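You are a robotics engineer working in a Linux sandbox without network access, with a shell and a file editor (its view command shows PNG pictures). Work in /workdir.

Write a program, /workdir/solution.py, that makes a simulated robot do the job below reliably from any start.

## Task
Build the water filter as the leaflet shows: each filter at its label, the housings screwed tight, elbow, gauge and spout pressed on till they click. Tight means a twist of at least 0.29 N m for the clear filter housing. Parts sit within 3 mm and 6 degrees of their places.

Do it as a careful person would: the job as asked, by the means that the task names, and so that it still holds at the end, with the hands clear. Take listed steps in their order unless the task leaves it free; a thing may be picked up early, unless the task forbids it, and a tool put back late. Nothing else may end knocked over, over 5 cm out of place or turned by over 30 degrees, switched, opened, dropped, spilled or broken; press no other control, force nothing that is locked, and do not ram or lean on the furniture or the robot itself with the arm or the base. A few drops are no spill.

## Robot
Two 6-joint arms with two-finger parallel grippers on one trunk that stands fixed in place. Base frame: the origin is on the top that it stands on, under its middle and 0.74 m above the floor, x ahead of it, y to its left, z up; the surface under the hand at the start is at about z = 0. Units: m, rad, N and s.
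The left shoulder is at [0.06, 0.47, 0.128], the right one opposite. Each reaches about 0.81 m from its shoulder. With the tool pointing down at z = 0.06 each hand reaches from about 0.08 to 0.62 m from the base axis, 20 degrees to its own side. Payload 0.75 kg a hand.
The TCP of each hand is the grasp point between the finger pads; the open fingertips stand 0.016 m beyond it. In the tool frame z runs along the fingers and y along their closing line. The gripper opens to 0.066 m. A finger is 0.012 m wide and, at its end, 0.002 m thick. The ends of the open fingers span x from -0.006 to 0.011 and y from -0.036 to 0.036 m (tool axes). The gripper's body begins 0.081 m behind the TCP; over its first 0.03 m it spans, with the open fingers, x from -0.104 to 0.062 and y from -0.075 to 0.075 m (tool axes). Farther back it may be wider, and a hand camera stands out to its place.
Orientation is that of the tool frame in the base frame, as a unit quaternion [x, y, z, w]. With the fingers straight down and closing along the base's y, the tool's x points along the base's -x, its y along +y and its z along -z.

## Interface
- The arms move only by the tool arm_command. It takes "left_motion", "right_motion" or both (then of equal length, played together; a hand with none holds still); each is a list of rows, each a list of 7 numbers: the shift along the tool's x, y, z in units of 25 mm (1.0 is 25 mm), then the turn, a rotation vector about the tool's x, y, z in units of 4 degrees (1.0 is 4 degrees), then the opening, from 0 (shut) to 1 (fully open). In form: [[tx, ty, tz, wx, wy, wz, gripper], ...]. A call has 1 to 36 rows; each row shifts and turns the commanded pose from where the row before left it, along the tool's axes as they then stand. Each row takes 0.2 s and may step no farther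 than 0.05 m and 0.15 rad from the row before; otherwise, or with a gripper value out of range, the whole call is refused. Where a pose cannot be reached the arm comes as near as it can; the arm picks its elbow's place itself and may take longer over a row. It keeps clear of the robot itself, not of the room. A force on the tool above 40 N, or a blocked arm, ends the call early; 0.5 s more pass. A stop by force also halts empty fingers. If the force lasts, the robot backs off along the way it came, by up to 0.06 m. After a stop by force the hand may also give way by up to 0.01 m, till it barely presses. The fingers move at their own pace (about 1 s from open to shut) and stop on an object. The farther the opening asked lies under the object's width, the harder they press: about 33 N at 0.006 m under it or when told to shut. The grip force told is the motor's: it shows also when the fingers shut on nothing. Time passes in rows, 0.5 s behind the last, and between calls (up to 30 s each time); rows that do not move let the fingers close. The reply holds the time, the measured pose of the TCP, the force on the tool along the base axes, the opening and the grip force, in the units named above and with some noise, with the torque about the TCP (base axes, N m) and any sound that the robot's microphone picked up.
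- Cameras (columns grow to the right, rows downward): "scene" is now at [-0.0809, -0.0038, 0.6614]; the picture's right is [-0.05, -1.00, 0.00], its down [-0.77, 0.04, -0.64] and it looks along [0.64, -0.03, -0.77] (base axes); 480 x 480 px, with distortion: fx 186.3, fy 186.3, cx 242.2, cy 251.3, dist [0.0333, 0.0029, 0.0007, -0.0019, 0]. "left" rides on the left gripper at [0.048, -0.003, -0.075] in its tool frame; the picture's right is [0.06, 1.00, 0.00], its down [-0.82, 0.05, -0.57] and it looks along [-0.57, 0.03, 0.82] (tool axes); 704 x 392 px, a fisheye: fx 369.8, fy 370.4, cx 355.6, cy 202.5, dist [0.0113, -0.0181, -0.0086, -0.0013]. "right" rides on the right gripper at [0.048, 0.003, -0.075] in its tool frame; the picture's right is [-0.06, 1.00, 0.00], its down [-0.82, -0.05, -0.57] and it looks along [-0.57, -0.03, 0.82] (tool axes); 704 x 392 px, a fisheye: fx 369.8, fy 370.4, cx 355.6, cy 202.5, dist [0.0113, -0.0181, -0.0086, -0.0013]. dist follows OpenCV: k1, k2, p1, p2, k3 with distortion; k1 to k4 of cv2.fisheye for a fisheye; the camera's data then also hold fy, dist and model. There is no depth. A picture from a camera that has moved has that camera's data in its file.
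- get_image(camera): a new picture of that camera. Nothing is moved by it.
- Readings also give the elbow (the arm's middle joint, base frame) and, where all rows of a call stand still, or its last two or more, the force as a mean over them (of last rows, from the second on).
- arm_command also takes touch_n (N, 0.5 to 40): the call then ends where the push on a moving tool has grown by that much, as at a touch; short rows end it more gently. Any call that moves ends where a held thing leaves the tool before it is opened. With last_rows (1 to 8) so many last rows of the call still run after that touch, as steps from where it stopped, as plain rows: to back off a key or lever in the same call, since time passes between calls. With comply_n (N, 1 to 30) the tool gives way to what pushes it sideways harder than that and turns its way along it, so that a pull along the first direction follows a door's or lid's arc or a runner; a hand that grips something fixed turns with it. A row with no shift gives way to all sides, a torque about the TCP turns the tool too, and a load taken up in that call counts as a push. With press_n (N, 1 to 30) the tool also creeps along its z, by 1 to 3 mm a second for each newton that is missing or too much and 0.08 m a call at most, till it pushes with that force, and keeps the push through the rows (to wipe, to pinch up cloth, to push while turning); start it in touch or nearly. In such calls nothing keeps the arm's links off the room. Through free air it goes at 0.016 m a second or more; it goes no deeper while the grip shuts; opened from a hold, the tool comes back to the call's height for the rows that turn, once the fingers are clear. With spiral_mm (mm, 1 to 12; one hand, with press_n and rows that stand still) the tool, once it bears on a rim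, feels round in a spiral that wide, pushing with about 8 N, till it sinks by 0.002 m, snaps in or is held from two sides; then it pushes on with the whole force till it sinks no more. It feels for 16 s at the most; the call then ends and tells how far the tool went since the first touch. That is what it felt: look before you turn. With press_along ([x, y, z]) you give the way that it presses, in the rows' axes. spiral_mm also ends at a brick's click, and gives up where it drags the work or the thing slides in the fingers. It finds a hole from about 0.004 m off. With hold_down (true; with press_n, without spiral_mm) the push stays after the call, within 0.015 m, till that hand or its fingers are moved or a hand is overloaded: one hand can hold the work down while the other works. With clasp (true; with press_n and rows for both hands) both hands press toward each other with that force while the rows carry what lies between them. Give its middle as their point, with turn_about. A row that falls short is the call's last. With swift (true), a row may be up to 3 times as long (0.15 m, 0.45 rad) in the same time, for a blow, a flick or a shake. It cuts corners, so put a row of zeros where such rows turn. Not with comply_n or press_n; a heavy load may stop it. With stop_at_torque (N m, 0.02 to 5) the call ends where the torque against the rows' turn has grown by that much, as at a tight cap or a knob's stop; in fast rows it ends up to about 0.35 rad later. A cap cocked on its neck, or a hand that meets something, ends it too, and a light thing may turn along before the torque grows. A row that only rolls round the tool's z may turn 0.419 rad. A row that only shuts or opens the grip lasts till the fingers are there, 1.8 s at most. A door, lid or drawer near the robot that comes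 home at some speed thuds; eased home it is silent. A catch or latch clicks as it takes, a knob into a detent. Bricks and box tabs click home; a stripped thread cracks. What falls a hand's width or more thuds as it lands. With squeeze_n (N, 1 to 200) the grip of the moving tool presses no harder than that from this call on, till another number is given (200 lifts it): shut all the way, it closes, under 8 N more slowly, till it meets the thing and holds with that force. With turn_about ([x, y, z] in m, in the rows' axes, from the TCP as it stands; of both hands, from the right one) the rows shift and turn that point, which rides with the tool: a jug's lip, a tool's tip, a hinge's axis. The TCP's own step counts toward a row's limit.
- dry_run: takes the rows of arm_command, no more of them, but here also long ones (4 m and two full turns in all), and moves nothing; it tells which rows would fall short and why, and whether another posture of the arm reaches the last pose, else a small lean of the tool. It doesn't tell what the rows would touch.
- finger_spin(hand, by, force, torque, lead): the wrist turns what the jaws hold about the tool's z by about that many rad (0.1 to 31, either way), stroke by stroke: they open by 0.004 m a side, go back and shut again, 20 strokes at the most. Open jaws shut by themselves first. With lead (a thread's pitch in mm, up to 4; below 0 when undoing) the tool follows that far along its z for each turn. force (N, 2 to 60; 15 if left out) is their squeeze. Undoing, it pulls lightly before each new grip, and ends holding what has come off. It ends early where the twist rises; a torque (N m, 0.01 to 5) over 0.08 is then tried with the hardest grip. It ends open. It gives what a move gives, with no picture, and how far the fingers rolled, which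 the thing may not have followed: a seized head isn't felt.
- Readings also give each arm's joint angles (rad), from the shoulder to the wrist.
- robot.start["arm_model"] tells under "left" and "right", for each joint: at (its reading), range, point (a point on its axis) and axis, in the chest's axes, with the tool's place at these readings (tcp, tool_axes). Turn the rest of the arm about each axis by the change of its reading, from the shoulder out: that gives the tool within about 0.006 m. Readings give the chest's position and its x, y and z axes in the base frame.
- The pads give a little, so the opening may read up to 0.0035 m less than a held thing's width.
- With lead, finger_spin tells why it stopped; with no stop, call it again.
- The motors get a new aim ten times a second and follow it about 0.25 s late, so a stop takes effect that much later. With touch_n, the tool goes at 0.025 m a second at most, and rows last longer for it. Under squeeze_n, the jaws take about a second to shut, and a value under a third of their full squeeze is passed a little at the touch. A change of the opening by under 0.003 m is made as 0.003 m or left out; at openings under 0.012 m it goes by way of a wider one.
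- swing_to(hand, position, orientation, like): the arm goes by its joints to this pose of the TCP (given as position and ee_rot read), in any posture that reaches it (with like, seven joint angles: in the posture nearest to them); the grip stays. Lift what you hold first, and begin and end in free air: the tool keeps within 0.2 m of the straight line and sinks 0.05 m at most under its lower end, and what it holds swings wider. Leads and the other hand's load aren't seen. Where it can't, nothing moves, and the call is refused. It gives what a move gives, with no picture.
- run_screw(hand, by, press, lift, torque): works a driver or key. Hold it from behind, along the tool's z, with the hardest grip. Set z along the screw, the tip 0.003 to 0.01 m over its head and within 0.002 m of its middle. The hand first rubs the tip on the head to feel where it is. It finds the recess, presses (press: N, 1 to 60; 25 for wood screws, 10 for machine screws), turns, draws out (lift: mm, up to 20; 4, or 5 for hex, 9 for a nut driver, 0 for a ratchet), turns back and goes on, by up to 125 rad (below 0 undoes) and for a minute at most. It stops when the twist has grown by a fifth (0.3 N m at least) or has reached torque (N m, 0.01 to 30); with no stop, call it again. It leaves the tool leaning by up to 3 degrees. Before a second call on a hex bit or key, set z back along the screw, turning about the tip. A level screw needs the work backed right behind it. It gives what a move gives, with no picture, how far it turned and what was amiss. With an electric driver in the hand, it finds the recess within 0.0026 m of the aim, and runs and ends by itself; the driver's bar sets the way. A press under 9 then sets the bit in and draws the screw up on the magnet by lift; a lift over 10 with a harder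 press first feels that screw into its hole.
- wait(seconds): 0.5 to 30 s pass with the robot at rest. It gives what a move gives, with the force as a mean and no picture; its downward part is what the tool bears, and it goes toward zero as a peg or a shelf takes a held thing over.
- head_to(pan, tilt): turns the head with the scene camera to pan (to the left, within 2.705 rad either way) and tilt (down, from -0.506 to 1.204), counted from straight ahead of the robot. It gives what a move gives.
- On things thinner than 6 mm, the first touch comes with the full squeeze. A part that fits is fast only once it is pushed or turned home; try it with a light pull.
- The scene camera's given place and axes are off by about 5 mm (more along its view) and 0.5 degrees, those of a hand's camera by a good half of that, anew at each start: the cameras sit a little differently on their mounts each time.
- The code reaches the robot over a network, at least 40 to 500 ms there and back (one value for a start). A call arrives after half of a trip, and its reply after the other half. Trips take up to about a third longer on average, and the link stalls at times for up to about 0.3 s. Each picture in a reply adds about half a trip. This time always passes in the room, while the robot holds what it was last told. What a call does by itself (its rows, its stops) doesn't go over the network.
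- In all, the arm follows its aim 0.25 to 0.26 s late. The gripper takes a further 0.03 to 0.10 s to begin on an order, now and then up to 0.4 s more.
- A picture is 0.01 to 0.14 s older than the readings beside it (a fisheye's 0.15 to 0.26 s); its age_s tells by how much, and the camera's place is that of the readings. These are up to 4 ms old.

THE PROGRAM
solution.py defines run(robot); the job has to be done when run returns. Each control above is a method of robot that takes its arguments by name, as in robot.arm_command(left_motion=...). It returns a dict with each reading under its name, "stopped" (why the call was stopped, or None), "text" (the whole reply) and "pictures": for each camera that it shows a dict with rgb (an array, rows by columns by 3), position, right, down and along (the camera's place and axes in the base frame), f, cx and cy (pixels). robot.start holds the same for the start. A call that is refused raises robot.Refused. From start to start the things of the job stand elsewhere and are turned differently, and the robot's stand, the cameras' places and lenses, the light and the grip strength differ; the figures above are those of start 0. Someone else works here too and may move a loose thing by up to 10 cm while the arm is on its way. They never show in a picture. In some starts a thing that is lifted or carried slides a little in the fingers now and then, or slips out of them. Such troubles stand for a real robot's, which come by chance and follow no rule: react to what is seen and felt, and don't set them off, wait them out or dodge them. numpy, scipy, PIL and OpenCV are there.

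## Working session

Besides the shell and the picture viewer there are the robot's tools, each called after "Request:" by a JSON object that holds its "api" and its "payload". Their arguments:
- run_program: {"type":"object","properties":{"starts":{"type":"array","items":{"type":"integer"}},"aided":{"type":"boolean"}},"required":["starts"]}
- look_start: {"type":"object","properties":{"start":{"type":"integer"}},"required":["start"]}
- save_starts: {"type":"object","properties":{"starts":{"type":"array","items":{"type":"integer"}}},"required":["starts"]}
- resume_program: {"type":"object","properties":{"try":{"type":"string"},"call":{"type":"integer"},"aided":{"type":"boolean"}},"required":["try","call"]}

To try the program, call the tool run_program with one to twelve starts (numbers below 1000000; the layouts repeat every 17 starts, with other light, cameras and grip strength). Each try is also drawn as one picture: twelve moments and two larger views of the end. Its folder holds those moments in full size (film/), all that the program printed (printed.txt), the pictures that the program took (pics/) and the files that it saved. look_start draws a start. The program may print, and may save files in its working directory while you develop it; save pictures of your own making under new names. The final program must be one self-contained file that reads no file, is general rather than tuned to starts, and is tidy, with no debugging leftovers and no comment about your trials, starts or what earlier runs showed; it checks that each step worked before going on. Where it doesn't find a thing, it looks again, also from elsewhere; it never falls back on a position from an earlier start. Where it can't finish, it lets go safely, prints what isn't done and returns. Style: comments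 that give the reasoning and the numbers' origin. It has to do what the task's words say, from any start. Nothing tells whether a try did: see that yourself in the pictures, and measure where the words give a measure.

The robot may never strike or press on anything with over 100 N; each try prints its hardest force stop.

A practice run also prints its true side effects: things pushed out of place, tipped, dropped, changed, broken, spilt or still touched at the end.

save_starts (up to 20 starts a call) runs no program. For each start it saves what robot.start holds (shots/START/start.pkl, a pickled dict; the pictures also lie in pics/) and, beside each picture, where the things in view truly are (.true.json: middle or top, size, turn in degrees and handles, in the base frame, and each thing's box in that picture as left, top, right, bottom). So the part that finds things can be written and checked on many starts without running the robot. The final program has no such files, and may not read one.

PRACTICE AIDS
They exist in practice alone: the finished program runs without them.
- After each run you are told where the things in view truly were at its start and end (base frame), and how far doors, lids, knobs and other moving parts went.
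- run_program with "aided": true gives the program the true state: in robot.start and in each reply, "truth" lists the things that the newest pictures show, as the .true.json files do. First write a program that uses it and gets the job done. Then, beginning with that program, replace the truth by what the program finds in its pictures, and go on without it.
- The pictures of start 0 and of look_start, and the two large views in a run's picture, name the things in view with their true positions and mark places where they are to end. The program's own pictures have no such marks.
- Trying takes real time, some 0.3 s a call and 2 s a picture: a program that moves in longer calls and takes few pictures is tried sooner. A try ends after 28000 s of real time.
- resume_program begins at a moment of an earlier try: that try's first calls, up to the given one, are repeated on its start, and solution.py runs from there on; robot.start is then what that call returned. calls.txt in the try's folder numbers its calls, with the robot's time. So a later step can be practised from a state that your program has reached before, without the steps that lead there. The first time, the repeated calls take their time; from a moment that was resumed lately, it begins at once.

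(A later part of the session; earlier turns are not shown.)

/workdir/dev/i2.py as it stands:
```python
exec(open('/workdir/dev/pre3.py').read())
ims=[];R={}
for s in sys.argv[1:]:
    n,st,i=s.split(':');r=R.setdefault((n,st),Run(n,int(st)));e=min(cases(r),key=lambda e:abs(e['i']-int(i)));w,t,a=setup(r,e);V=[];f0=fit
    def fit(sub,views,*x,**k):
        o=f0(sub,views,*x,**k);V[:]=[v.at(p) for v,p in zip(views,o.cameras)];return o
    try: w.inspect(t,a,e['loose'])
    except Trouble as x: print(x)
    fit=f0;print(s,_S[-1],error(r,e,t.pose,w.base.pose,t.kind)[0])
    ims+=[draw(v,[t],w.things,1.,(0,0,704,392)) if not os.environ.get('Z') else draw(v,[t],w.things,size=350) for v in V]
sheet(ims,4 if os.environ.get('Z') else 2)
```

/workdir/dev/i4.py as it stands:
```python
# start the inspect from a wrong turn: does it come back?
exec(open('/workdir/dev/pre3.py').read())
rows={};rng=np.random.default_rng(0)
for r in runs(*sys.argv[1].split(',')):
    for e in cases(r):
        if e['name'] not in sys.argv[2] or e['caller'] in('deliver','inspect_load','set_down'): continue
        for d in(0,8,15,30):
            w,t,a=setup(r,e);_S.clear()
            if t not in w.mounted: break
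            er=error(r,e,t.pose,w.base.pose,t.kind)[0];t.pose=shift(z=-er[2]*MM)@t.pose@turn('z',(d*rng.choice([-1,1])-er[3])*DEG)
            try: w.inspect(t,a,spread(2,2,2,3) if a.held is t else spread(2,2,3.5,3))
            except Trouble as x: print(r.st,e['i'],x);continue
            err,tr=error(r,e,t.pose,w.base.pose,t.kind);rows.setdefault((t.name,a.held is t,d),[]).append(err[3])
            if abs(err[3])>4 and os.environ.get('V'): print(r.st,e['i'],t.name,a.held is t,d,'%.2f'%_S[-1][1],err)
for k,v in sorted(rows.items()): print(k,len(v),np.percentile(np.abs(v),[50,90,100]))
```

```bash
cd /workdir && export OMP_NUM_THREADS=1 OPENBLAS_NUM_THREADS=1; V=1 python3 dev/i4.py 019 spout | grep "False \(0\|8\) "; sed -i "s/try: w.inspect(t,a,e\['loose'\])/try: w.inspect(t,a,e['loose'] if not os.environ.get('L') else spread(2,2,3.5,3),e.get('alt',[]))/" dev/i2.py; L=1 python3 dev/i2.py 019:0:1003 019:0:1029 019:3:840
```

```text
0 1008 spout False 8 0.64 [-5.7  5.3 -0.5  4.4]
0 1029 spout False 0 0.63 [ 0.4  0.3  2.  11.9]
0 1029 spout False 8 0.56 [0.8 1.8 1.7 8.3]
11 775 spout False 8 0.48 [-3.6 -1.8 -1.5 -7.6]
11 803 spout False 8 0.55 [-1.4  5.   0.5  6.6]
3 840 spout False 0 0.67 [-1.2 -0.1 -1.5 11.6]
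3 840 spout False 8 0.66 [-1.3 -0.2 -1.8  6.2]
6 943 spout False 8 0.66 [ 0.1 -1.3  2.  -7.3]
6 972 spout False 8 0.68 [ 1.5  0.1  1.4 -5.3]
6 990 spout False 8 0.70 [ 4.6  0.6  0.4 -5.1]
6 994 spout False 0 0.71 [ 3.3 -0.4  0.8 11.8]
019:0:1003 ('   inspect 2', np.float64(0.7413127413127413)) [-1.2 -0.3  1.6 -0.4]
019:0:1029 ('   inspect 2', np.float64(0.6386554621848739)) [ 1.7 -0.2 -2.1 -0.1]
019:3:840 ('   inspect 2', np.float64(0.7309417040358744)) [-0.6 -0.3  2.4 -1.2]
```

View /tmp/a.png

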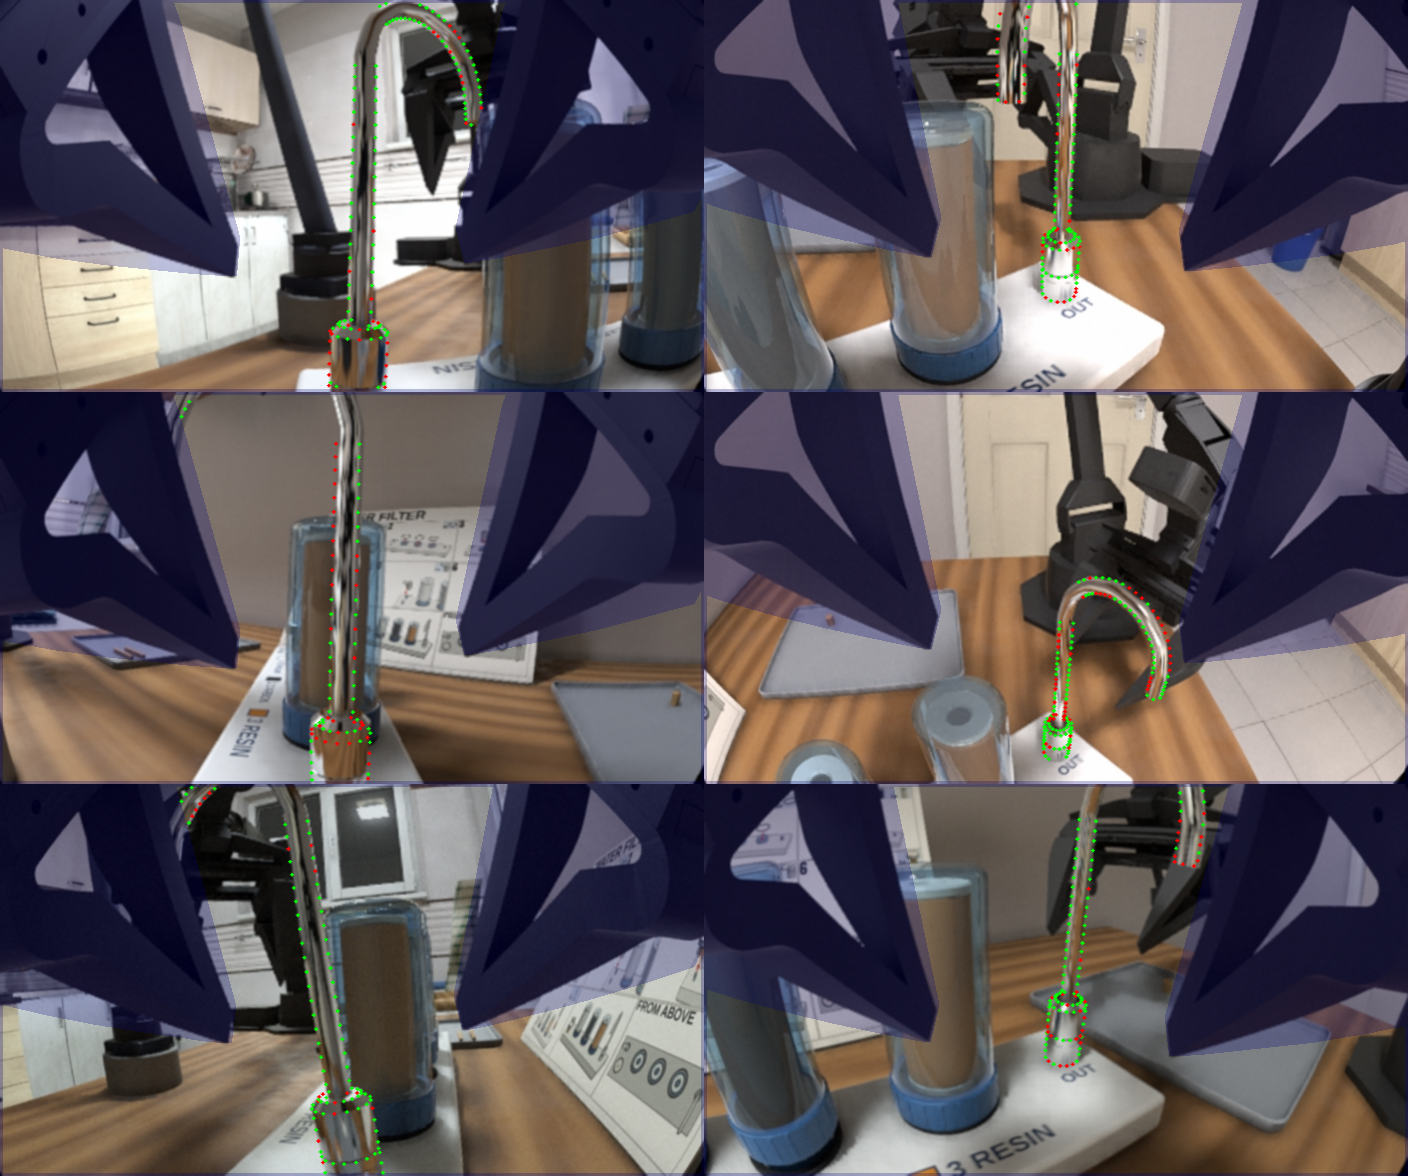

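```bash
cd /workdir && wc -l src/*.py && cat src/10_geom.py src/20_shapes.py
```

```text
   86 src/10_geom.py
  279 src/20_shapes.py
  253 src/25_vision.py
  311 src/30_arm.py
  160 src/40_room.py
  326 src/50_lookout.py
  255 src/55_hands.py
  213 src/60_job.py
 1883 total
import collections
import copy
import itertools
import re

import cv2
import numpy as np
from scipy.optimize import least_squares
from scipy.spatial.transform import Rotation

MM = 0.001
DEG = np.pi / 180
UP = np.array([0.0, 0.0, 1.0])


# ------------------------------------------------------------------ poses
# A pose is a 4 x 4 matrix; the helpers also take stacks of them.

def shift(x=0.0, y=0.0, z=0.0):
    xyz = np.stack(np.broadcast_arrays(x, y, z), -1)
    pose = np.tile(np.eye(4), xyz.shape[:-1] + (1, 1))
    pose[..., :3, 3] = xyz
    return pose


def turn(axis, angle):
    i, j = {"x": (1, 2), "y": (2, 0), "z": (0, 1)}[axis]
    pose = np.tile(np.eye(4), np.shape(angle) + (1, 1))
    pose[..., i, i] = pose[..., j, j] = np.cos(angle)
    pose[..., j, i] = np.sin(angle)
    pose[..., i, j] = -np.sin(angle)
    return pose


def inverse(pose):
    return np.linalg.inv(pose)


def apply(pose, points):
    return np.asarray(points) @ np.swapaxes(pose[..., :3, :3], -1, -2) + pose[..., None, :3, 3]


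def from_vector(vector):
    """The pose of a shift and a rotation vector."""
    pose = shift(*vector[:3])
    pose[:3, :3] = cv2.Rodrigues(np.array(vector[3:6], float))[0]
    return pose


def to_vector(pose):
    return np.r_[pose[:3, 3], Rotation.from_matrix(pose[:3, :3]).as_rotvec()]


def blend(start, end, share):
    return start @ from_vector(to_vector(inverse(start) @ end) * share)


def yaw_of(pose):
    return np.arctan2(pose[1, 0], pose[0, 0])


def lean_of(pose):
    return np.arccos(np.clip(pose[2, 2], -1, 1))


def on_table(pose):
    return shift(*pose[:2, 3]) @ turn("z", yaw_of(pose))


def wrap(angle):
    return (angle + np.pi) % (2 * np.pi) - np.pi


def norm(vectors):
    return np.linalg.norm(vectors, axis=-1)


def unit(vectors):
    return vectors / (norm(vectors)[..., None] + 1e-12)


def lattice(*axes):
    """All combinations of the values, one a row."""
    return np.stack(np.meshgrid(*axes, indexing="ij"), -1).reshape(-1, len(axes)).astype(float)


# ------------------------------------------------------------------ shapes
# Sizes are given in mm; they were measured in close pictures of the parts and of the gripper.
# Each thing has its origin in the middle of its foot and z along its axis.

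# How the inside of an edge differs from its outside, as weights on log(red, green, blue).
# Such ratios don't change with exposure or colour cast.
BLUE, RED, ANY = np.array([-1.0, 0, 1]), np.array([1.0, -1, 0]), np.zeros(3)
LIGHT, DARK = np.ones(3) / 3, -np.ones(3) / 3


def edge(points, along, outward, fan, contrast, radius=0.0):
    """Samples of an edge, one a row. It is an outline where the line of sight grazes its
    rounding (radius) at a normal that lies within fan degrees of outward."""
    rows = np.zeros((len(points), 14))
    rows[:, 0:3], rows[:, 3:6], rows[:, 6:9] = np.array(points) * MM, along, outward
    rows[:, 9], rows[:, 10], rows[:, 11:] = radius * MM, np.cos(fan * DEG), contrast
    return rows


def rim(radius, z, face, contrast, count=24, rounding=0.0):
    """A top (face 1), bottom (-1) or painted (0) circle; a radius below 0 makes it a hole's."""
    angle = (np.arange(count) + 0.5) * 2 * np.pi / count
    radial = np.c_[np.cos(angle), np.sin(angle), 0 * angle]
    return edge(radial * (radius - rounding) + [0, 0, z - face * rounding], np.cross(UP, radial),
                unit(radial + face * UP), 45 if face else 90, contrast, rounding)


def tube(points, radius, contrast):
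    along = unit(np.gradient(np.array(points, float), axis=0))
    return np.vstack([edge(points, side * along, 0, 180, contrast, radius) for side in (1, -1)])


def wall(radius, low, high, contrast, count=4):
    return tube(np.linspace([0, 0, low], [0, 0, high], count), radius, contrast)


def border(corners, face, contrast, step, rounding=0.0):
    """The sides of a polygon whose corners run anticlockwise as seen from above."""
    sides = []
    for start, end in zip(np.array(corners, float), np.roll(corners, -1, 0)):
        outward = unit(np.cross(end - start, UP))
        points = np.linspace(start, end, int(norm(end - start) / step) + 2)[1:-1]
        sides.append(edge(points - rounding * (outward + face * UP), unit(end - start),
                          unit(outward + face * UP), 45 if face else 90, contrast, rounding))
    return np.vstack(sides)


def oblong(x, y, half_x, half_y, z):
    return [(x + i * half_x, y + j * half_y, z) for i, j in ((-1, -1), (1, -1), (1, 1), (-1, 1))]


def put(pose, rows):
    rows = rows.copy()
    rows[:, :9] = (rows[:, :9].reshape(-1, 3) @ pose[:3, :3].T).reshape(-1, 9)
    rows[:, :3] += pose[:3, 3]
    return rows


def box(x, y, z, pose=np.eye(4)):
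    """A solid is a pose and (half sizes, radius of its upright corners)."""
    spans = np.array([x, y, z]) * MM
    return pose @ shift(*spans.mean(1)), np.r_[np.ptp(spans, axis=1) / 2, 0]


def rod(start, end, radius):
    start, end = np.array(start) * MM, np.array(end) * MM
    x, y, z = unit(end - start)
    pose = shift(*(start + end) / 2) @ turn("z", np.arctan2(y, x)) @ turn("y", np.arccos(z))
    return pose, np.array([radius * MM, radius * MM, norm(end - start) / 2, radius * MM])


def post(radius, low, high, x=0.0, y=0.0):
    return rod((x, y, low), (x, y, high), radius)


def distance(points, solids, within=0.06):
    """Signed distance from each point to the nearest solid, cut off at within."""
    flat = np.ascontiguousarray(points.reshape(-1, 3).T)
    nearest = np.full(flat.shape[1], within)
    if solids and len(nearest):
        poses, sizes = (np.array(column) for column in zip(*solids))
        extent = (np.abs(poses[:, :3, :3]) @ sizes[:, :3, None])[..., 0] + within
        close = (poses[:, :3, 3] + extent > flat.min(1)) & (poses[:, :3, 3] - extent < flat.max(1))
        for pose, size in zip(inverse(poses[close.all(1)]), sizes[close.all(1)]):
            over = np.abs(pose[:3, :3] @ flat + pose[:3, 3:]) - size[:3, None]
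            near = np.flatnonzero(over.max(0) < within)
            x, y, z = over[:, near]
            side = corner_distance(x + size[3], y + size[3]) - size[3]
            nearest[near] = np.minimum(nearest[near], corner_distance(side, z))
    return nearest.reshape(points.shape[:-1])


def corner_distance(a, b):
    return np.hypot(np.maximum(a, 0), np.maximum(b, 0)) + np.minimum(np.maximum(a, b), 0)


def skin(solids, step=12 * MM):
    """Points on the surfaces of solids."""
    points = []
    for pose, size in solids:
        grid = lattice(*[np.linspace(-1, 1, int(2 * half / step) + 2) for half in size[:3]])
        grid = grid[np.abs(grid).max(1) == 1]
        if size[3]:
            grid[:, :2] *= (np.abs(grid[:, :2]).max(1) / (norm(grid[:, :2]) + 1e-9))[:, None]
        points.append(apply(pose, grid * size[:3]))
    return np.vstack(points)


OPEN = 0.066
TIP = 14.5 * MM                                        # where the fingers end, found by touch
PAD = np.array([2.5, 0, 11]) * MM                      # the middle of the pads' ends
TILTS = np.array([0, 15, 30, 45, 60])                  # a hand that leans back reaches farther
AZIMUTH_STEP = 15 * DEG
AROUND = turn("z", np.arange(24) * AZIMUTH_STEP)


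def pinch(point, azimuth, tilt, sideways=0, pad=PAD):
    """The tool's pose with its pads at a point (mm), leaning back and sideways (degrees)."""
    return (shift(*np.multiply(point, MM)) @ turn("z", azimuth * DEG) @ turn("x", sideways * DEG)
            @ turn("y", np.pi - tilt * DEG) @ shift(*-np.array(pad)))


# deep: how far the pads' ends reach past the point; floor: the lowest a fingertip may come.
Pinch = collections.namedtuple("Pinch", "point width azimuth sideways cost deep floor",
                               defaults=(0, 0, 0, 0, -1.5))


class Kind:
    """What a sort of thing looks like, what room it takes, and how it may be gripped.

    core: the edges that are the same however it is turned; rest: the others.
    opaque: the solids that hide things, if not all. lean: how far it may lean in its tray.
    pinches: each makes a grip with each tilt, and holds from these sides (indices of AROUND).
    play: how much wider than the thing the fingers come and go.
    """

    def __init__(self, core, rest, solids, pinches=(), tilts=TILTS, sides=range(24), play=20,
                 opaque=None, lean=0.5):
        self.edges = np.vstack(core + rest)
        self.core = self.edges[:sum(map(len, core))]
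        self.round, self.lean = not rest, lean
        self.solids = solids
        self.opaque = solids if opaque is None else opaque
        self.height = self.edges[:, 2].max()
        if pinches:
            grips = list(itertools.product(pinches, tilts))
            self.skin, self.sides = skin(solids), np.array(sides)
            self.grips = np.array([pinch(p.point, p.azimuth, tilt, p.sideways) @ shift(z=p.deep * MM)
                                   for p, tilt in grips])
            lowest = apply(self.grips, [[11 * MM, 0, TIP]])[:, 0, 2]
            self.grips[:, 2, 3] += np.maximum([p.floor * MM for p, _ in grips] - lowest, 0)
            self.widths = np.array([p.width * MM for p, _ in grips])
            self.gaps = np.minimum(self.widths + play * MM, OPEN)
            self.tilted = np.array([(tilt - tilts[0]) / 20 for _, tilt in grips])
            self.awkward = self.tilted + [p.cost for p, _ in grips]


PLATE, SOCKET, PIN, NIPPLE = 34, 52, 68, 48            # heights on the base, from the table
SOCKETS = [(-90, 0), (0, 0), (90, 0)]                  # its origin is under the middle socket
LABELS = [(-121, -49), (-31, -49), (59, -49)]          # the coloured squares
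NIPPLES = [(-170, 18), (-170, -32), (170, 0)]          # IN, GAUGE, OUT


def stud(x, y, radius, top, count):
    return put(shift(x * MM, y * MM), np.vstack([
        rim(radius, top, 1, BLUE, count, 1.5), rim(radius, PLATE, -1, BLUE, count),
        wall(radius, PLATE + 6, top - 3, BLUE, 3)]))


BASE = Kind(
    [stud(0, 0, 23.2, SOCKET, 32)],
    [stud(x, y, 23.2, SOCKET, 32) for x, y in SOCKETS[::2]]
    + [stud(x, y, 5, NIPPLE, 10) for x, y in NIPPLES]
    + [border(oblong(x, y, 7.3, 7.3, PLATE), 0, DARK, 3.5) for x, y in LABELS]
    + [border(oblong(0, -12, 200, 55, z), face, BLUE, 9, 4) for z, face in ((PLATE, 1), (7.3, -1))],
    [box((-200, 200), (-67, 43), (0, PLATE))]
    + [post(radius, PLATE, top, x, y) for x, y in SOCKETS for radius, top in ((23, SOCKET), (6, PIN))]
    + [post(5, PLATE, NIPPLE, x, y) for x, y in NIPPLES])

CORD = AROUND[::2, :3, 0] * 26.25 + [0, 0, 2]
RING = Kind(
    [rim(radius, z, face, DARK, 24, 1.9) for radius in (29, -23.7) for z, face in ((4, 1), (0, -1))],
    [], [post(28.5, 0, 4)], [Pinch((0, y, 2), 4.5) for y in (-26.25, 26.25)], play=11,
    opaque=[rod(a, b, 4) for a, b in zip(CORD, np.roll(CORD, 1, 0))])

FILTER = Kind(
    [rim(19.3, 100, 1, LIGHT, 32, 2), rim(7, 98, 0, DARK, 16), wall(19, 8, 92, ANY, 10),
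     rim(19.2, 0, -1, ANY, 24, 2)],
    [], [post(19, 0, 100)], [Pinch((0, 0, 68), 37, deep=5), Pinch((0, 0, 82), 37, cost=2)])

COLLAR = np.vstack([rim(28.7, 19, 1, BLUE, 32), wall(28.7, 3, 16, BLUE)])
HOUSING = Kind(
    [COLLAR, rim(28.7, 0, -1, BLUE, 40), wall(27.2, 35, 112, ANY, 8), rim(27.2, 122, 1, ANY, 24, 6)],
    [], [post(28.5, 0, 19), post(27, 19, 122)],
    [Pinch((-2.5, 0, 88), 54, deep=5), Pinch((-2.5, 0, 100), 54, cost=2)], opaque=[post(28.5, 0, 19)])

ELBOW_ARM = shift(z=27.7 * MM) @ turn("y", -np.pi / 2)
ELBOW = Kind(
    [rim(6.1, 36, 1, LIGHT, 12), rim(8.3, 33.5, 1, LIGHT, 20), wall(8.3, 22, 31, LIGHT, 3),
     rim(11.1, 19.2, 1, LIGHT, 16, 1), wall(11.1, 3, 15, ANY, 3), rim(11.1, 0, -1, ANY, 12)],
    [put(ELBOW_ARM, np.vstack([wall(7, 11, 22, LIGHT, 6), rim(5.5, 27.5, 1, BLUE, 20),
                               rim(-5.5, 23.5, 0, BLUE, 20)]))],
    [post(11, 0, 19), post(8.3, 19, 33.5), rod((0, 0, 27.7), (-23, 0, 27.7), 7),
     rod((0, 0, 27.7), (-27, 0, 27.7), 5.5), post(6, 33, 36)],
    [Pinch((0, 0, 26), 16.5, azimuth, floor=21.5) for azimuth in (0, 180)]        # by its head
    + [Pinch((-9.25, 0, 28), 35.5, azimuth, cost=0.5, floor=21.5) for azimuth in (90, 270)]
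    + [Pinch((-15, 0, 27), 14, 0, sideways, 1) for sideways in (-20, 20)],        # by its arm
    sides=[0])

DIAL = [turn("z", (225 - 27 * k) * DEG) for k in range(11)]        # the needle rests on the first
GAUGE = Kind(
    [rim(18.2, 35.8, 0, LIGHT, 28), rim(1.9, 36, 0, DARK, 8), rim(20, 23, -1, ANY, 20),
     wall(11, 3, 18, ANY), rim(11, 0, -1, ANY, 12)],
    [put(DIAL[0], border(oblong(9, 0, 6, 0.5, 36), 0, RED, 1.6))]
    + [put(tick, border(oblong(15.5, 0, 1.5, 0.4, 35.5), 0, DARK, 2)) for tick in DIAL[1:]],
    [post(11, 0, 23), post(20, 23, 36)], [Pinch((0, 0, 27), 38.5, deep=7), Pinch((0, 0, 29), 38.5, cost=2)])

NECK = [(0, -35 + 35 * np.cos(a), 151.5 + 35 * np.sin(a)) for a in np.linspace(0, np.pi, 29)]
NECK += [(0, -70, z) for z in (147, 144, 141, 138)]
STEM = [post(11, 0, 40), post(8, 40, 43), post(4, 43, 151.5)]
SPOUT = Kind(
    [wall(11, 3, 36, ANY, 8), rim(11, 0, -1, ANY, 16), rim(11, 20, -1, ANY, 16), rim(11, 40, 0, ANY, 16),
     rim(8, 43, 0, ANY, 16), wall(4.3, 48, 146, ANY, 20)],
    [tube(NECK, 4.3, ANY), put(shift(y=-70 * MM), rim(4.3, 136, -1, ANY, 6))],
    STEM + [rod(a, b, 4) for a, b in zip(NECK[::4], NECK[4::4])],
    [Pinch((0, 0, z), 8, cost=cost, deep=6) for z, cost in ((58, 0), (100, 1.5), (138, 2.5))],
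    tilts=(55, 65, 75), sides=range(-14, 3), lean=3)   # from the side, but not the neck's


def tray(half_x, half_y, height, rails=()):
    walls = [box((-half_x, half_x), (y - 2, y + 2), (0, height)) for y in (2 - half_y, half_y - 2)]
    walls += [box((x - 2, x + 2), (-half_y, half_y), (0, height)) for x in (2 - half_x, half_x - 2)]
    walls += [box((x - 3, x + 3), (-81, -15), (0, RAILS)) for x in rails]
    return Kind([], [border(oblong(0, 0, half_x, half_y, height / 2), 0, BLUE, 20)], walls)


FLOOR, RAILS = 4, 12                                   # what parts rest on in a tray
LEFT_TRAY, RIGHT_TRAY = tray(140, 110, 13, (-100, -80, -10, 10, 80, 100)), tray(140, 100, 20)

# The leaflet leans back on an easel; its origin is under the middle of the easel.
LEAFLET = Kind(
    [], [border([(-96, -210, 2), (30, -210, 265), (30, 210, 265), (-96, 210, 2)], 0, LIGHT, 25)],
    [box((0, 150), (-215, 215), (0, 297), shift(-0.102) @ turn("y", 25.5 * DEG))])

# The gripper in the tool's frame: rail, camera, side box with its bracket, motor, wrist.
HAND = [box((-20, 21), (-76, 76), (-100, -74)), box((21, 64), (-12, 12), (-93, -72)),
        box((-112, -62), (-24, 24), (-141, -95)), box((-62, -40), (-14, 14), (-135, -110)),
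        box((-40, 15), (-25, 25), (-140, -86)), post(42, -232, -140)]
# Sections of a finger: z, then its span in x, and in y counted from its pad outward.
FINGER = np.array([[14.5, -3, 8, 0, 2.5], [-10, -14, 17, 2, 13], [-42, -27, 29, 5, 25],
                   [-74, -21, 21, 5, 25]]) * MM


def finger(side, gap):
    """Points on the left (side 1) or right (-1) finger."""
    heights = np.array([14.5, 8, 0, -10, -21, -32, -42, -53, -64, -74]) * MM
    points = []
    for z in heights:
        x0, x1, y0, y1 = [np.interp(-z, -FINGER[:, 0], column) for column in FINGER.T[1:]]
        across = np.linspace(x0, x1, int((x1 - x0) / (14 * MM)) + 2)
        points.append(lattice(across, side * (gap / 2 + np.array([y0, y1])), [z]))
    return np.vstack(points)


class Thing:
    def __init__(self, name, kind, pose=None):
        self.name, self.kind, self.pose = name, kind, pose
        self.stood = None                              # where it was picked up
        self.home = None                               # where it comes to rest on the base: spot, height

    @property
    def place(self):
        return self.pose[:3, 3]

    def solids(self, opaque=False):
        solids = self.kind.opaque if opaque else self.kind.solids
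        return [] if self.pose is None else [(self.pose @ pose, size) for pose, size in solids]
```

```bash
cd /workdir && cat src/25_vision.py
```

```text
# ------------------------------------------------------------------ vision
# Things are found by laying their outlines over the pictures: score() tries many poses
# roughly, fit() draws one of them onto the edges to a fraction of a pixel.

class View:
    """A picture, with the true pose of its camera."""

    def __init__(self, picture, pose, fingers=()):
        self.pose = pose
        self.focal = np.float32([picture["f"], picture["fy"]])
        self.centre = np.float32([picture["cx"], picture["cy"]])
        self.dist, self.fisheye = np.float32(picture["dist"]), picture["model"] == "fisheye"
        # The offset keeps the grain of nearly black pixels from counting as contrast.
        self.colour = cv2.GaussianBlur(picture["rgb"].astype(np.float32), (0, 0), 0.7) + 12
        self.log = np.log(self.colour)
        self.clear = np.zeros(self.colour.shape[:2], np.uint8)
        self.clear[1:-1, 1:-1] = 1
        self.clear = cv2.erode(self.without(fingers).clear, np.ones((5, 5), np.uint8))
        self.screens = []                              # solids of the other arm at that time

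    def without(self, hulls):
        """This view, less what lies behind these sets of points."""
        view = copy.copy(self)
        view.clear = self.clear.copy()
        for points in hulls:
            cv2.fillConvexPoly(view.clear, cv2.convexHull(self.project(points).astype(np.int32)), 0)
        return view

    def at(self, pose):
        view = copy.copy(self)
        view.pose = pose
        return view

    def project(self, points):
        return self.pixels(*np.moveaxis((points - self.pose[:3, 3]) @ self.pose[:3, :3], -1, 0))

    def pixels(self, x, y, z):
        k = self.dist
        if self.fisheye:
            off = np.sqrt(x * x + y * y) + 1e-9
            angle = np.arctan2(off, z)
            s = np.minimum(angle, 1.2) ** 2
            gain = angle * (1 + s * (k[0] + s * (k[1] + s * (k[2] + s * k[3])))) / off
            x, y = x * gain, y * gain
        else:
            x, y = np.clip([x, y] / np.maximum(z, 1e-3), -3, 3)
            s = x * x + y * y
            gain = 1 + s * (k[0] + s * (k[1] + s * k[4]))
            x, y = (x * gain + 2 * k[2] * x * y + k[3] * (s + 2 * x * x),
                    y * gain + 2 * k[3] * x * y + k[2] * (s + 2 * y * y))
        return np.stack([x * self.focal[0] + self.centre[0], y * self.focal[1] + self.centre[1]], -1)


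def sample(image, pixels):
    return cv2.remap(image, np.float32(pixels), None, cv2.INTER_LINEAR, None, cv2.BORDER_REPLICATE)


def outline(edges, poses):
    """For a thing at these poses in a camera's frame: the outline's points, its outward normals,
    its tangents (each coordinate x poses x samples), and which samples are outline at all."""
    edges, poses = np.float32(edges), np.float32(poses)
    turned = np.moveaxis(poses[:, :3, :3], 1, 0)
    centre = turned @ edges[:, 0:3].T + poses[:, :3, 3].T[..., None]
    along, outward = turned @ edges[:, 3:6].T, turned @ edges[:, 6:9].T
    back = along * (centre * along).sum(0) - centre
    span = np.sqrt((back * back).sum(0)) + 1e-6
    back /= span
    side = along[[1, 2, 0]] * back[[2, 0, 1]] - along[[2, 0, 1]] * back[[1, 2, 0]]
    sine = np.minimum(edges[:, 9] / span, 1)
    normal = back * sine + side * np.copysign(np.sqrt(1 - sine ** 2), (side * outward).sum(0) + 1e-6)
    shows = ((normal * outward).sum(0) > edges[:, 10]) & (sine < 0.8)
    return centre + normal * edges[:, 9], normal, along, shows


def score(edges, poses, views, blur):
    """From -1 to 1: how well the contrasts across the outline, probed blur metres to either
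    side, are those expected. Contrast along an edge counts against it."""
    if len(poses) > 1000:
        return np.concatenate([score(edges, poses[k:k + 1000], views, blur)
                               for k in range(0, len(poses), 1000)])
    contrast, unsigned = np.float32(edges[:, 11:]), ~edges[:, 11:].any(1)
    total, count = 0, 0.15 * len(edges)
    for view in views:
        point, normal, along, shows = outline(edges, inverse(view.pose) @ poses)
        at = view.pixels(*point)
        out, on = view.pixels(*point + blur * normal) - at, view.pixels(*point + blur * along) - at
        step = sample(view.log, at - out) - sample(view.log, at + out)
        answer = np.einsum("psc,sc->ps", step, contrast)
        if unsigned.any():
            drift = sample(view.log, at - on) - sample(view.log, at + on)
            answer = np.where(unsigned, (np.abs(step) - np.abs(drift)) @ np.float32(LIGHT), answer)
        shows &= sample(view.clear, at) > 0
        total = total + (np.clip(answer / 0.25, -1, 1) * shows).sum(1)
        count = count + shows.sum(1)
    return total / count


def best_poses(edges, poses, views, blur, count=1):
    """The best few poses. Of very many, most are first weeded out with a part of the edges."""
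    if len(poses) > 1500:
        some = edges[np.linspace(0, len(edges) - 1, min(40, len(edges))).astype(int)]
        poses = poses[np.argsort(-score(some, poses, views, blur))[:600]]
    return poses[np.argsort(-score(edges, poses, views, blur))[:count]]


def distinct(poses, apart, count, point=(0, 0, 0)):
    """The first few poses that put a point so far from where all earlier ones put it."""
    chosen = []
    while len(poses) and len(chosen) < count:
        chosen.append(poses[0])
        places = apply(poses, [point])[:, 0]
        poses = poses[norm(places - places[0]) > apart]
    return chosen


def in_sight(points, eye, solids):
    """Which of the points no solid hides from the eye."""
    shares = np.r_[0.008, 0.014, 0.022, 0.035, np.arange(0.05, 0.9, 0.04)]
    rays = points[..., None, :] + (eye - points)[..., None, :] * shares[:, None]
    return distance(rays, solids, 0.0).min(-1) > -1 * MM


def off_stem(kind, pose, view):
    """The spout's shiny stem is full of edges, which a neck laid over it would take for its own."""
    return view.without([apply(pose, skin([post(8, 0, 170)]))]) if kind is SPOUT else view


def visible_edges(thing, view, others):
    """The samples of the thing's outline that this view should show."""
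    edges = thing.kind.edges
    point, normal, _, shows = outline(edges, (inverse(view.pose) @ thing.pose)[None])
    pixels, core = view.pixels(*point), len(thing.kind.core)
    shows = shows[0] & (sample(view.clear, pixels)[0] > 0)
    shows[core:] &= sample(off_stem(thing.kind, thing.pose, view).clear, pixels)[0, core:] > 0
    screens = view.screens + [solid for other in others if other is not thing
                              for solid in other.solids(opaque=True)]
    if not thing.kind.round:
        screens = screens + thing.solids(opaque=True)
    beside = apply(view.pose, (point + 1.2 * MM * normal)[:, 0, shows].T)
    return edges[shows][in_sight(beside, view.pose[:3, 3], screens)]


def find_edges(edges, pose, view, reach):
    """Look up to reach pixels across the outline for the picture's edge. Gives the outline's
    points and normals, its pixels per metre, the edge's offset in pixels, and where one is."""
    point, normal, along, _ = outline(edges, (inverse(view.pose) @ pose)[None])
    at = view.pixels(*point)[0]
    out = (view.pixels(*point + MM * normal)[0] - at) / MM
    on = unit(view.pixels(*point + MM * along)[0] - at)[:, None]
    steps = np.arange(-reach - 2, reach + 2.1, 0.5)
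    line = at[:, None] + unit(out)[:, None] * steps[:, None]
    colour = sum(sample(view.colour, line + k * on) for k in (-1.2, 0, 1.2)) / 3
    slope = norm(colour[:, 5:-3] - colour[:, 3:-5])
    agrees = np.einsum("psc,pc->ps", np.log(colour[:, 1:-7] / colour[:, 7:-1]), edges[:, 11:])
    agrees[~edges[:, 11:].any(1)] = 1
    before, here, after = slope[:, :-2], slope[:, 1:-1], slope[:, 2:]
    steps = steps[5:-5]
    merit = (((here >= before) & (here > after) & (here > 4)) * np.sqrt(here)
             * np.clip(0.5 + agrees[:, 1:-1] / 0.15, 0.25, 1) / (1 + (steps / reach) ** 2))
    best = np.arange(len(edges)), merit.argmax(1)
    bend = np.minimum(before[best] - 2 * here[best] + after[best], -1e-6)
    offset = steps[best[1]] + 0.25 * np.clip((before[best] - after[best]) / bend, -1, 1)
    return (apply(view.pose, point[:, 0].T), normal[:, 0].T @ view.pose[:3, :3].T, norm(out),
            offset, merit[best] > 0)


def spread(across, height, lean, yaw):
    """How far a pose may be off (mm and degrees), as standard deviations in the base's axes."""
    return np.array([across * MM, across * MM, height * MM, lean * DEG, lean * DEG, yaw * DEG])


def nudge(pose, change):
    """Shift a pose, and turn it about its own origin, along the base's axes."""
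    change = np.asarray(change)
    moved = shift(*np.moveaxis(pose[:3, 3] + change[..., :3], -1, 0))
    moved[..., :3, :3] = Rotation.from_rotvec(change[..., 3:]).as_matrix() @ pose[:3, :3]
    return moved


def difference(pose, start):
    """The nudge that takes start to pose."""
    return np.r_[(pose - start)[:3, 3], to_vector(pose @ inverse(start))[3:]]


def nearest(poses, pose, loose):
    return min(poses, key=lambda other: norm(difference(pose, other) / loose), default=pose)


SCATTER = np.random.default_rng(0).normal(size=(360, 6))


def home_in(edges, pose, views, loose, blurs):
    """A better pose within about loose of this one. Round by round, the best poses are
    scattered less widely and scored more sharply."""
    pivot, poses = np.eye(4), pose[None]
    for blur in blurs:
        changes = np.array_split(SCATTER * loose * (blur / blurs[0]) ** 1.5, len(poses))
        poses = np.concatenate([poses] + [nudge(pose @ pivot, change) @ inverse(pivot)
                                          for pose, change in zip(poses, changes)])
        pivot, poses = shift(*edges[:, :3].mean(0)), best_poses(edges, poses, views, blur * MM, 5)
    return poses[0]


def best_turn(kind, pose, views):
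    """The turn about its own axis in which a thing that isn't round matches best."""
    turns = pose @ turn("z", np.arange(0, 360, 3) * DEG)
    views = [off_stem(kind, pose, view) for view in views]
    return best_poses(kind.edges[len(kind.core):], turns, views, (3 if kind is SPOUT else 1.5) * MM)[0]


# share: how much of the visible outline lies on an edge; evidence: how many samples do, less half
# of all (clutter gives up to that); covariance: of the pose; cameras: their poses after the fit.
Fit = collections.namedtuple("Fit", "share evidence covariance cameras")


def fit(subjects, views, others, reaches, eye=spread(1, 0.5, 0.1, 0.1)):
    """Move things onto their edges. subjects: (thing, expected pose, how far it may be off).
    The first camera is taken as right; the others may be off by eye. Gives the first thing's Fit."""
    things, expected, loose = zip(*subjects)
    views = [view.at(view.pose) for view in views]
    bodies = [*things, *views]
    stiffness = np.concatenate([*loose, eye / 1000] + [eye] * (len(views) - 1)) ** -2.0
    moved = np.concatenate([difference(thing.pose, pose) for thing, pose in zip(things, expected)]
                           + [np.zeros(6)] * len(views))
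    sights = [(t, v, visible_edges(thing, view, others))
              for t, thing in enumerate(things) for v, view in enumerate(views, len(things))]
    sights = [sight for sight in sights if len(sight[2])]
    count = sum(len(edges) for t, _, edges in sights if t == 0)
    if not count:
        return Fit(0.0, 0.0, np.diag(loose[0] ** 2), [view.pose for view in views])
    for reach in reaches:
        blocks = []
        for t, v, edges in sights:
            point, normal, scale, offset, found = find_edges(edges, bodies[t].pose, bodies[v], reach)
            block = np.zeros((len(edges), len(moved)))
            for index, sign in ((t, 1), (v, -1)):
                lever = np.cross(point - bodies[index].pose[:3, 3], normal)
                block[:, 6 * index:6 * index + 6] = sign * scale[:, None] * np.c_[normal, lever]
            blocks.append((block, offset, found))
        slopes, offset, found = (np.concatenate(column) for column in zip(*blocks))
        change = np.zeros(len(moved))
        for width in np.geomspace(reach, max(reach / 5, 0.7), 5):      # outliers fade out
            weight = found / (1 + ((offset - slopes @ change) / width) ** 2) ** 2
            firmness = slopes.T @ (slopes * weight[:, None]) + np.diag(stiffness)
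            change = np.linalg.solve(firmness, slopes.T @ (weight * offset) - stiffness * moved)
        moved += change
        for body, step in zip(bodies, change.reshape(-1, 6)):
            body.pose = nudge(body.pose, step)
    on_edge = (found & (np.abs(offset - slopes @ change) < 1.2))[:count].sum()
    return Fit(on_edge / (count + 4), on_edge - count / 2, inverse(firmness)[:6, :6],
               [view.pose for view in views])
```

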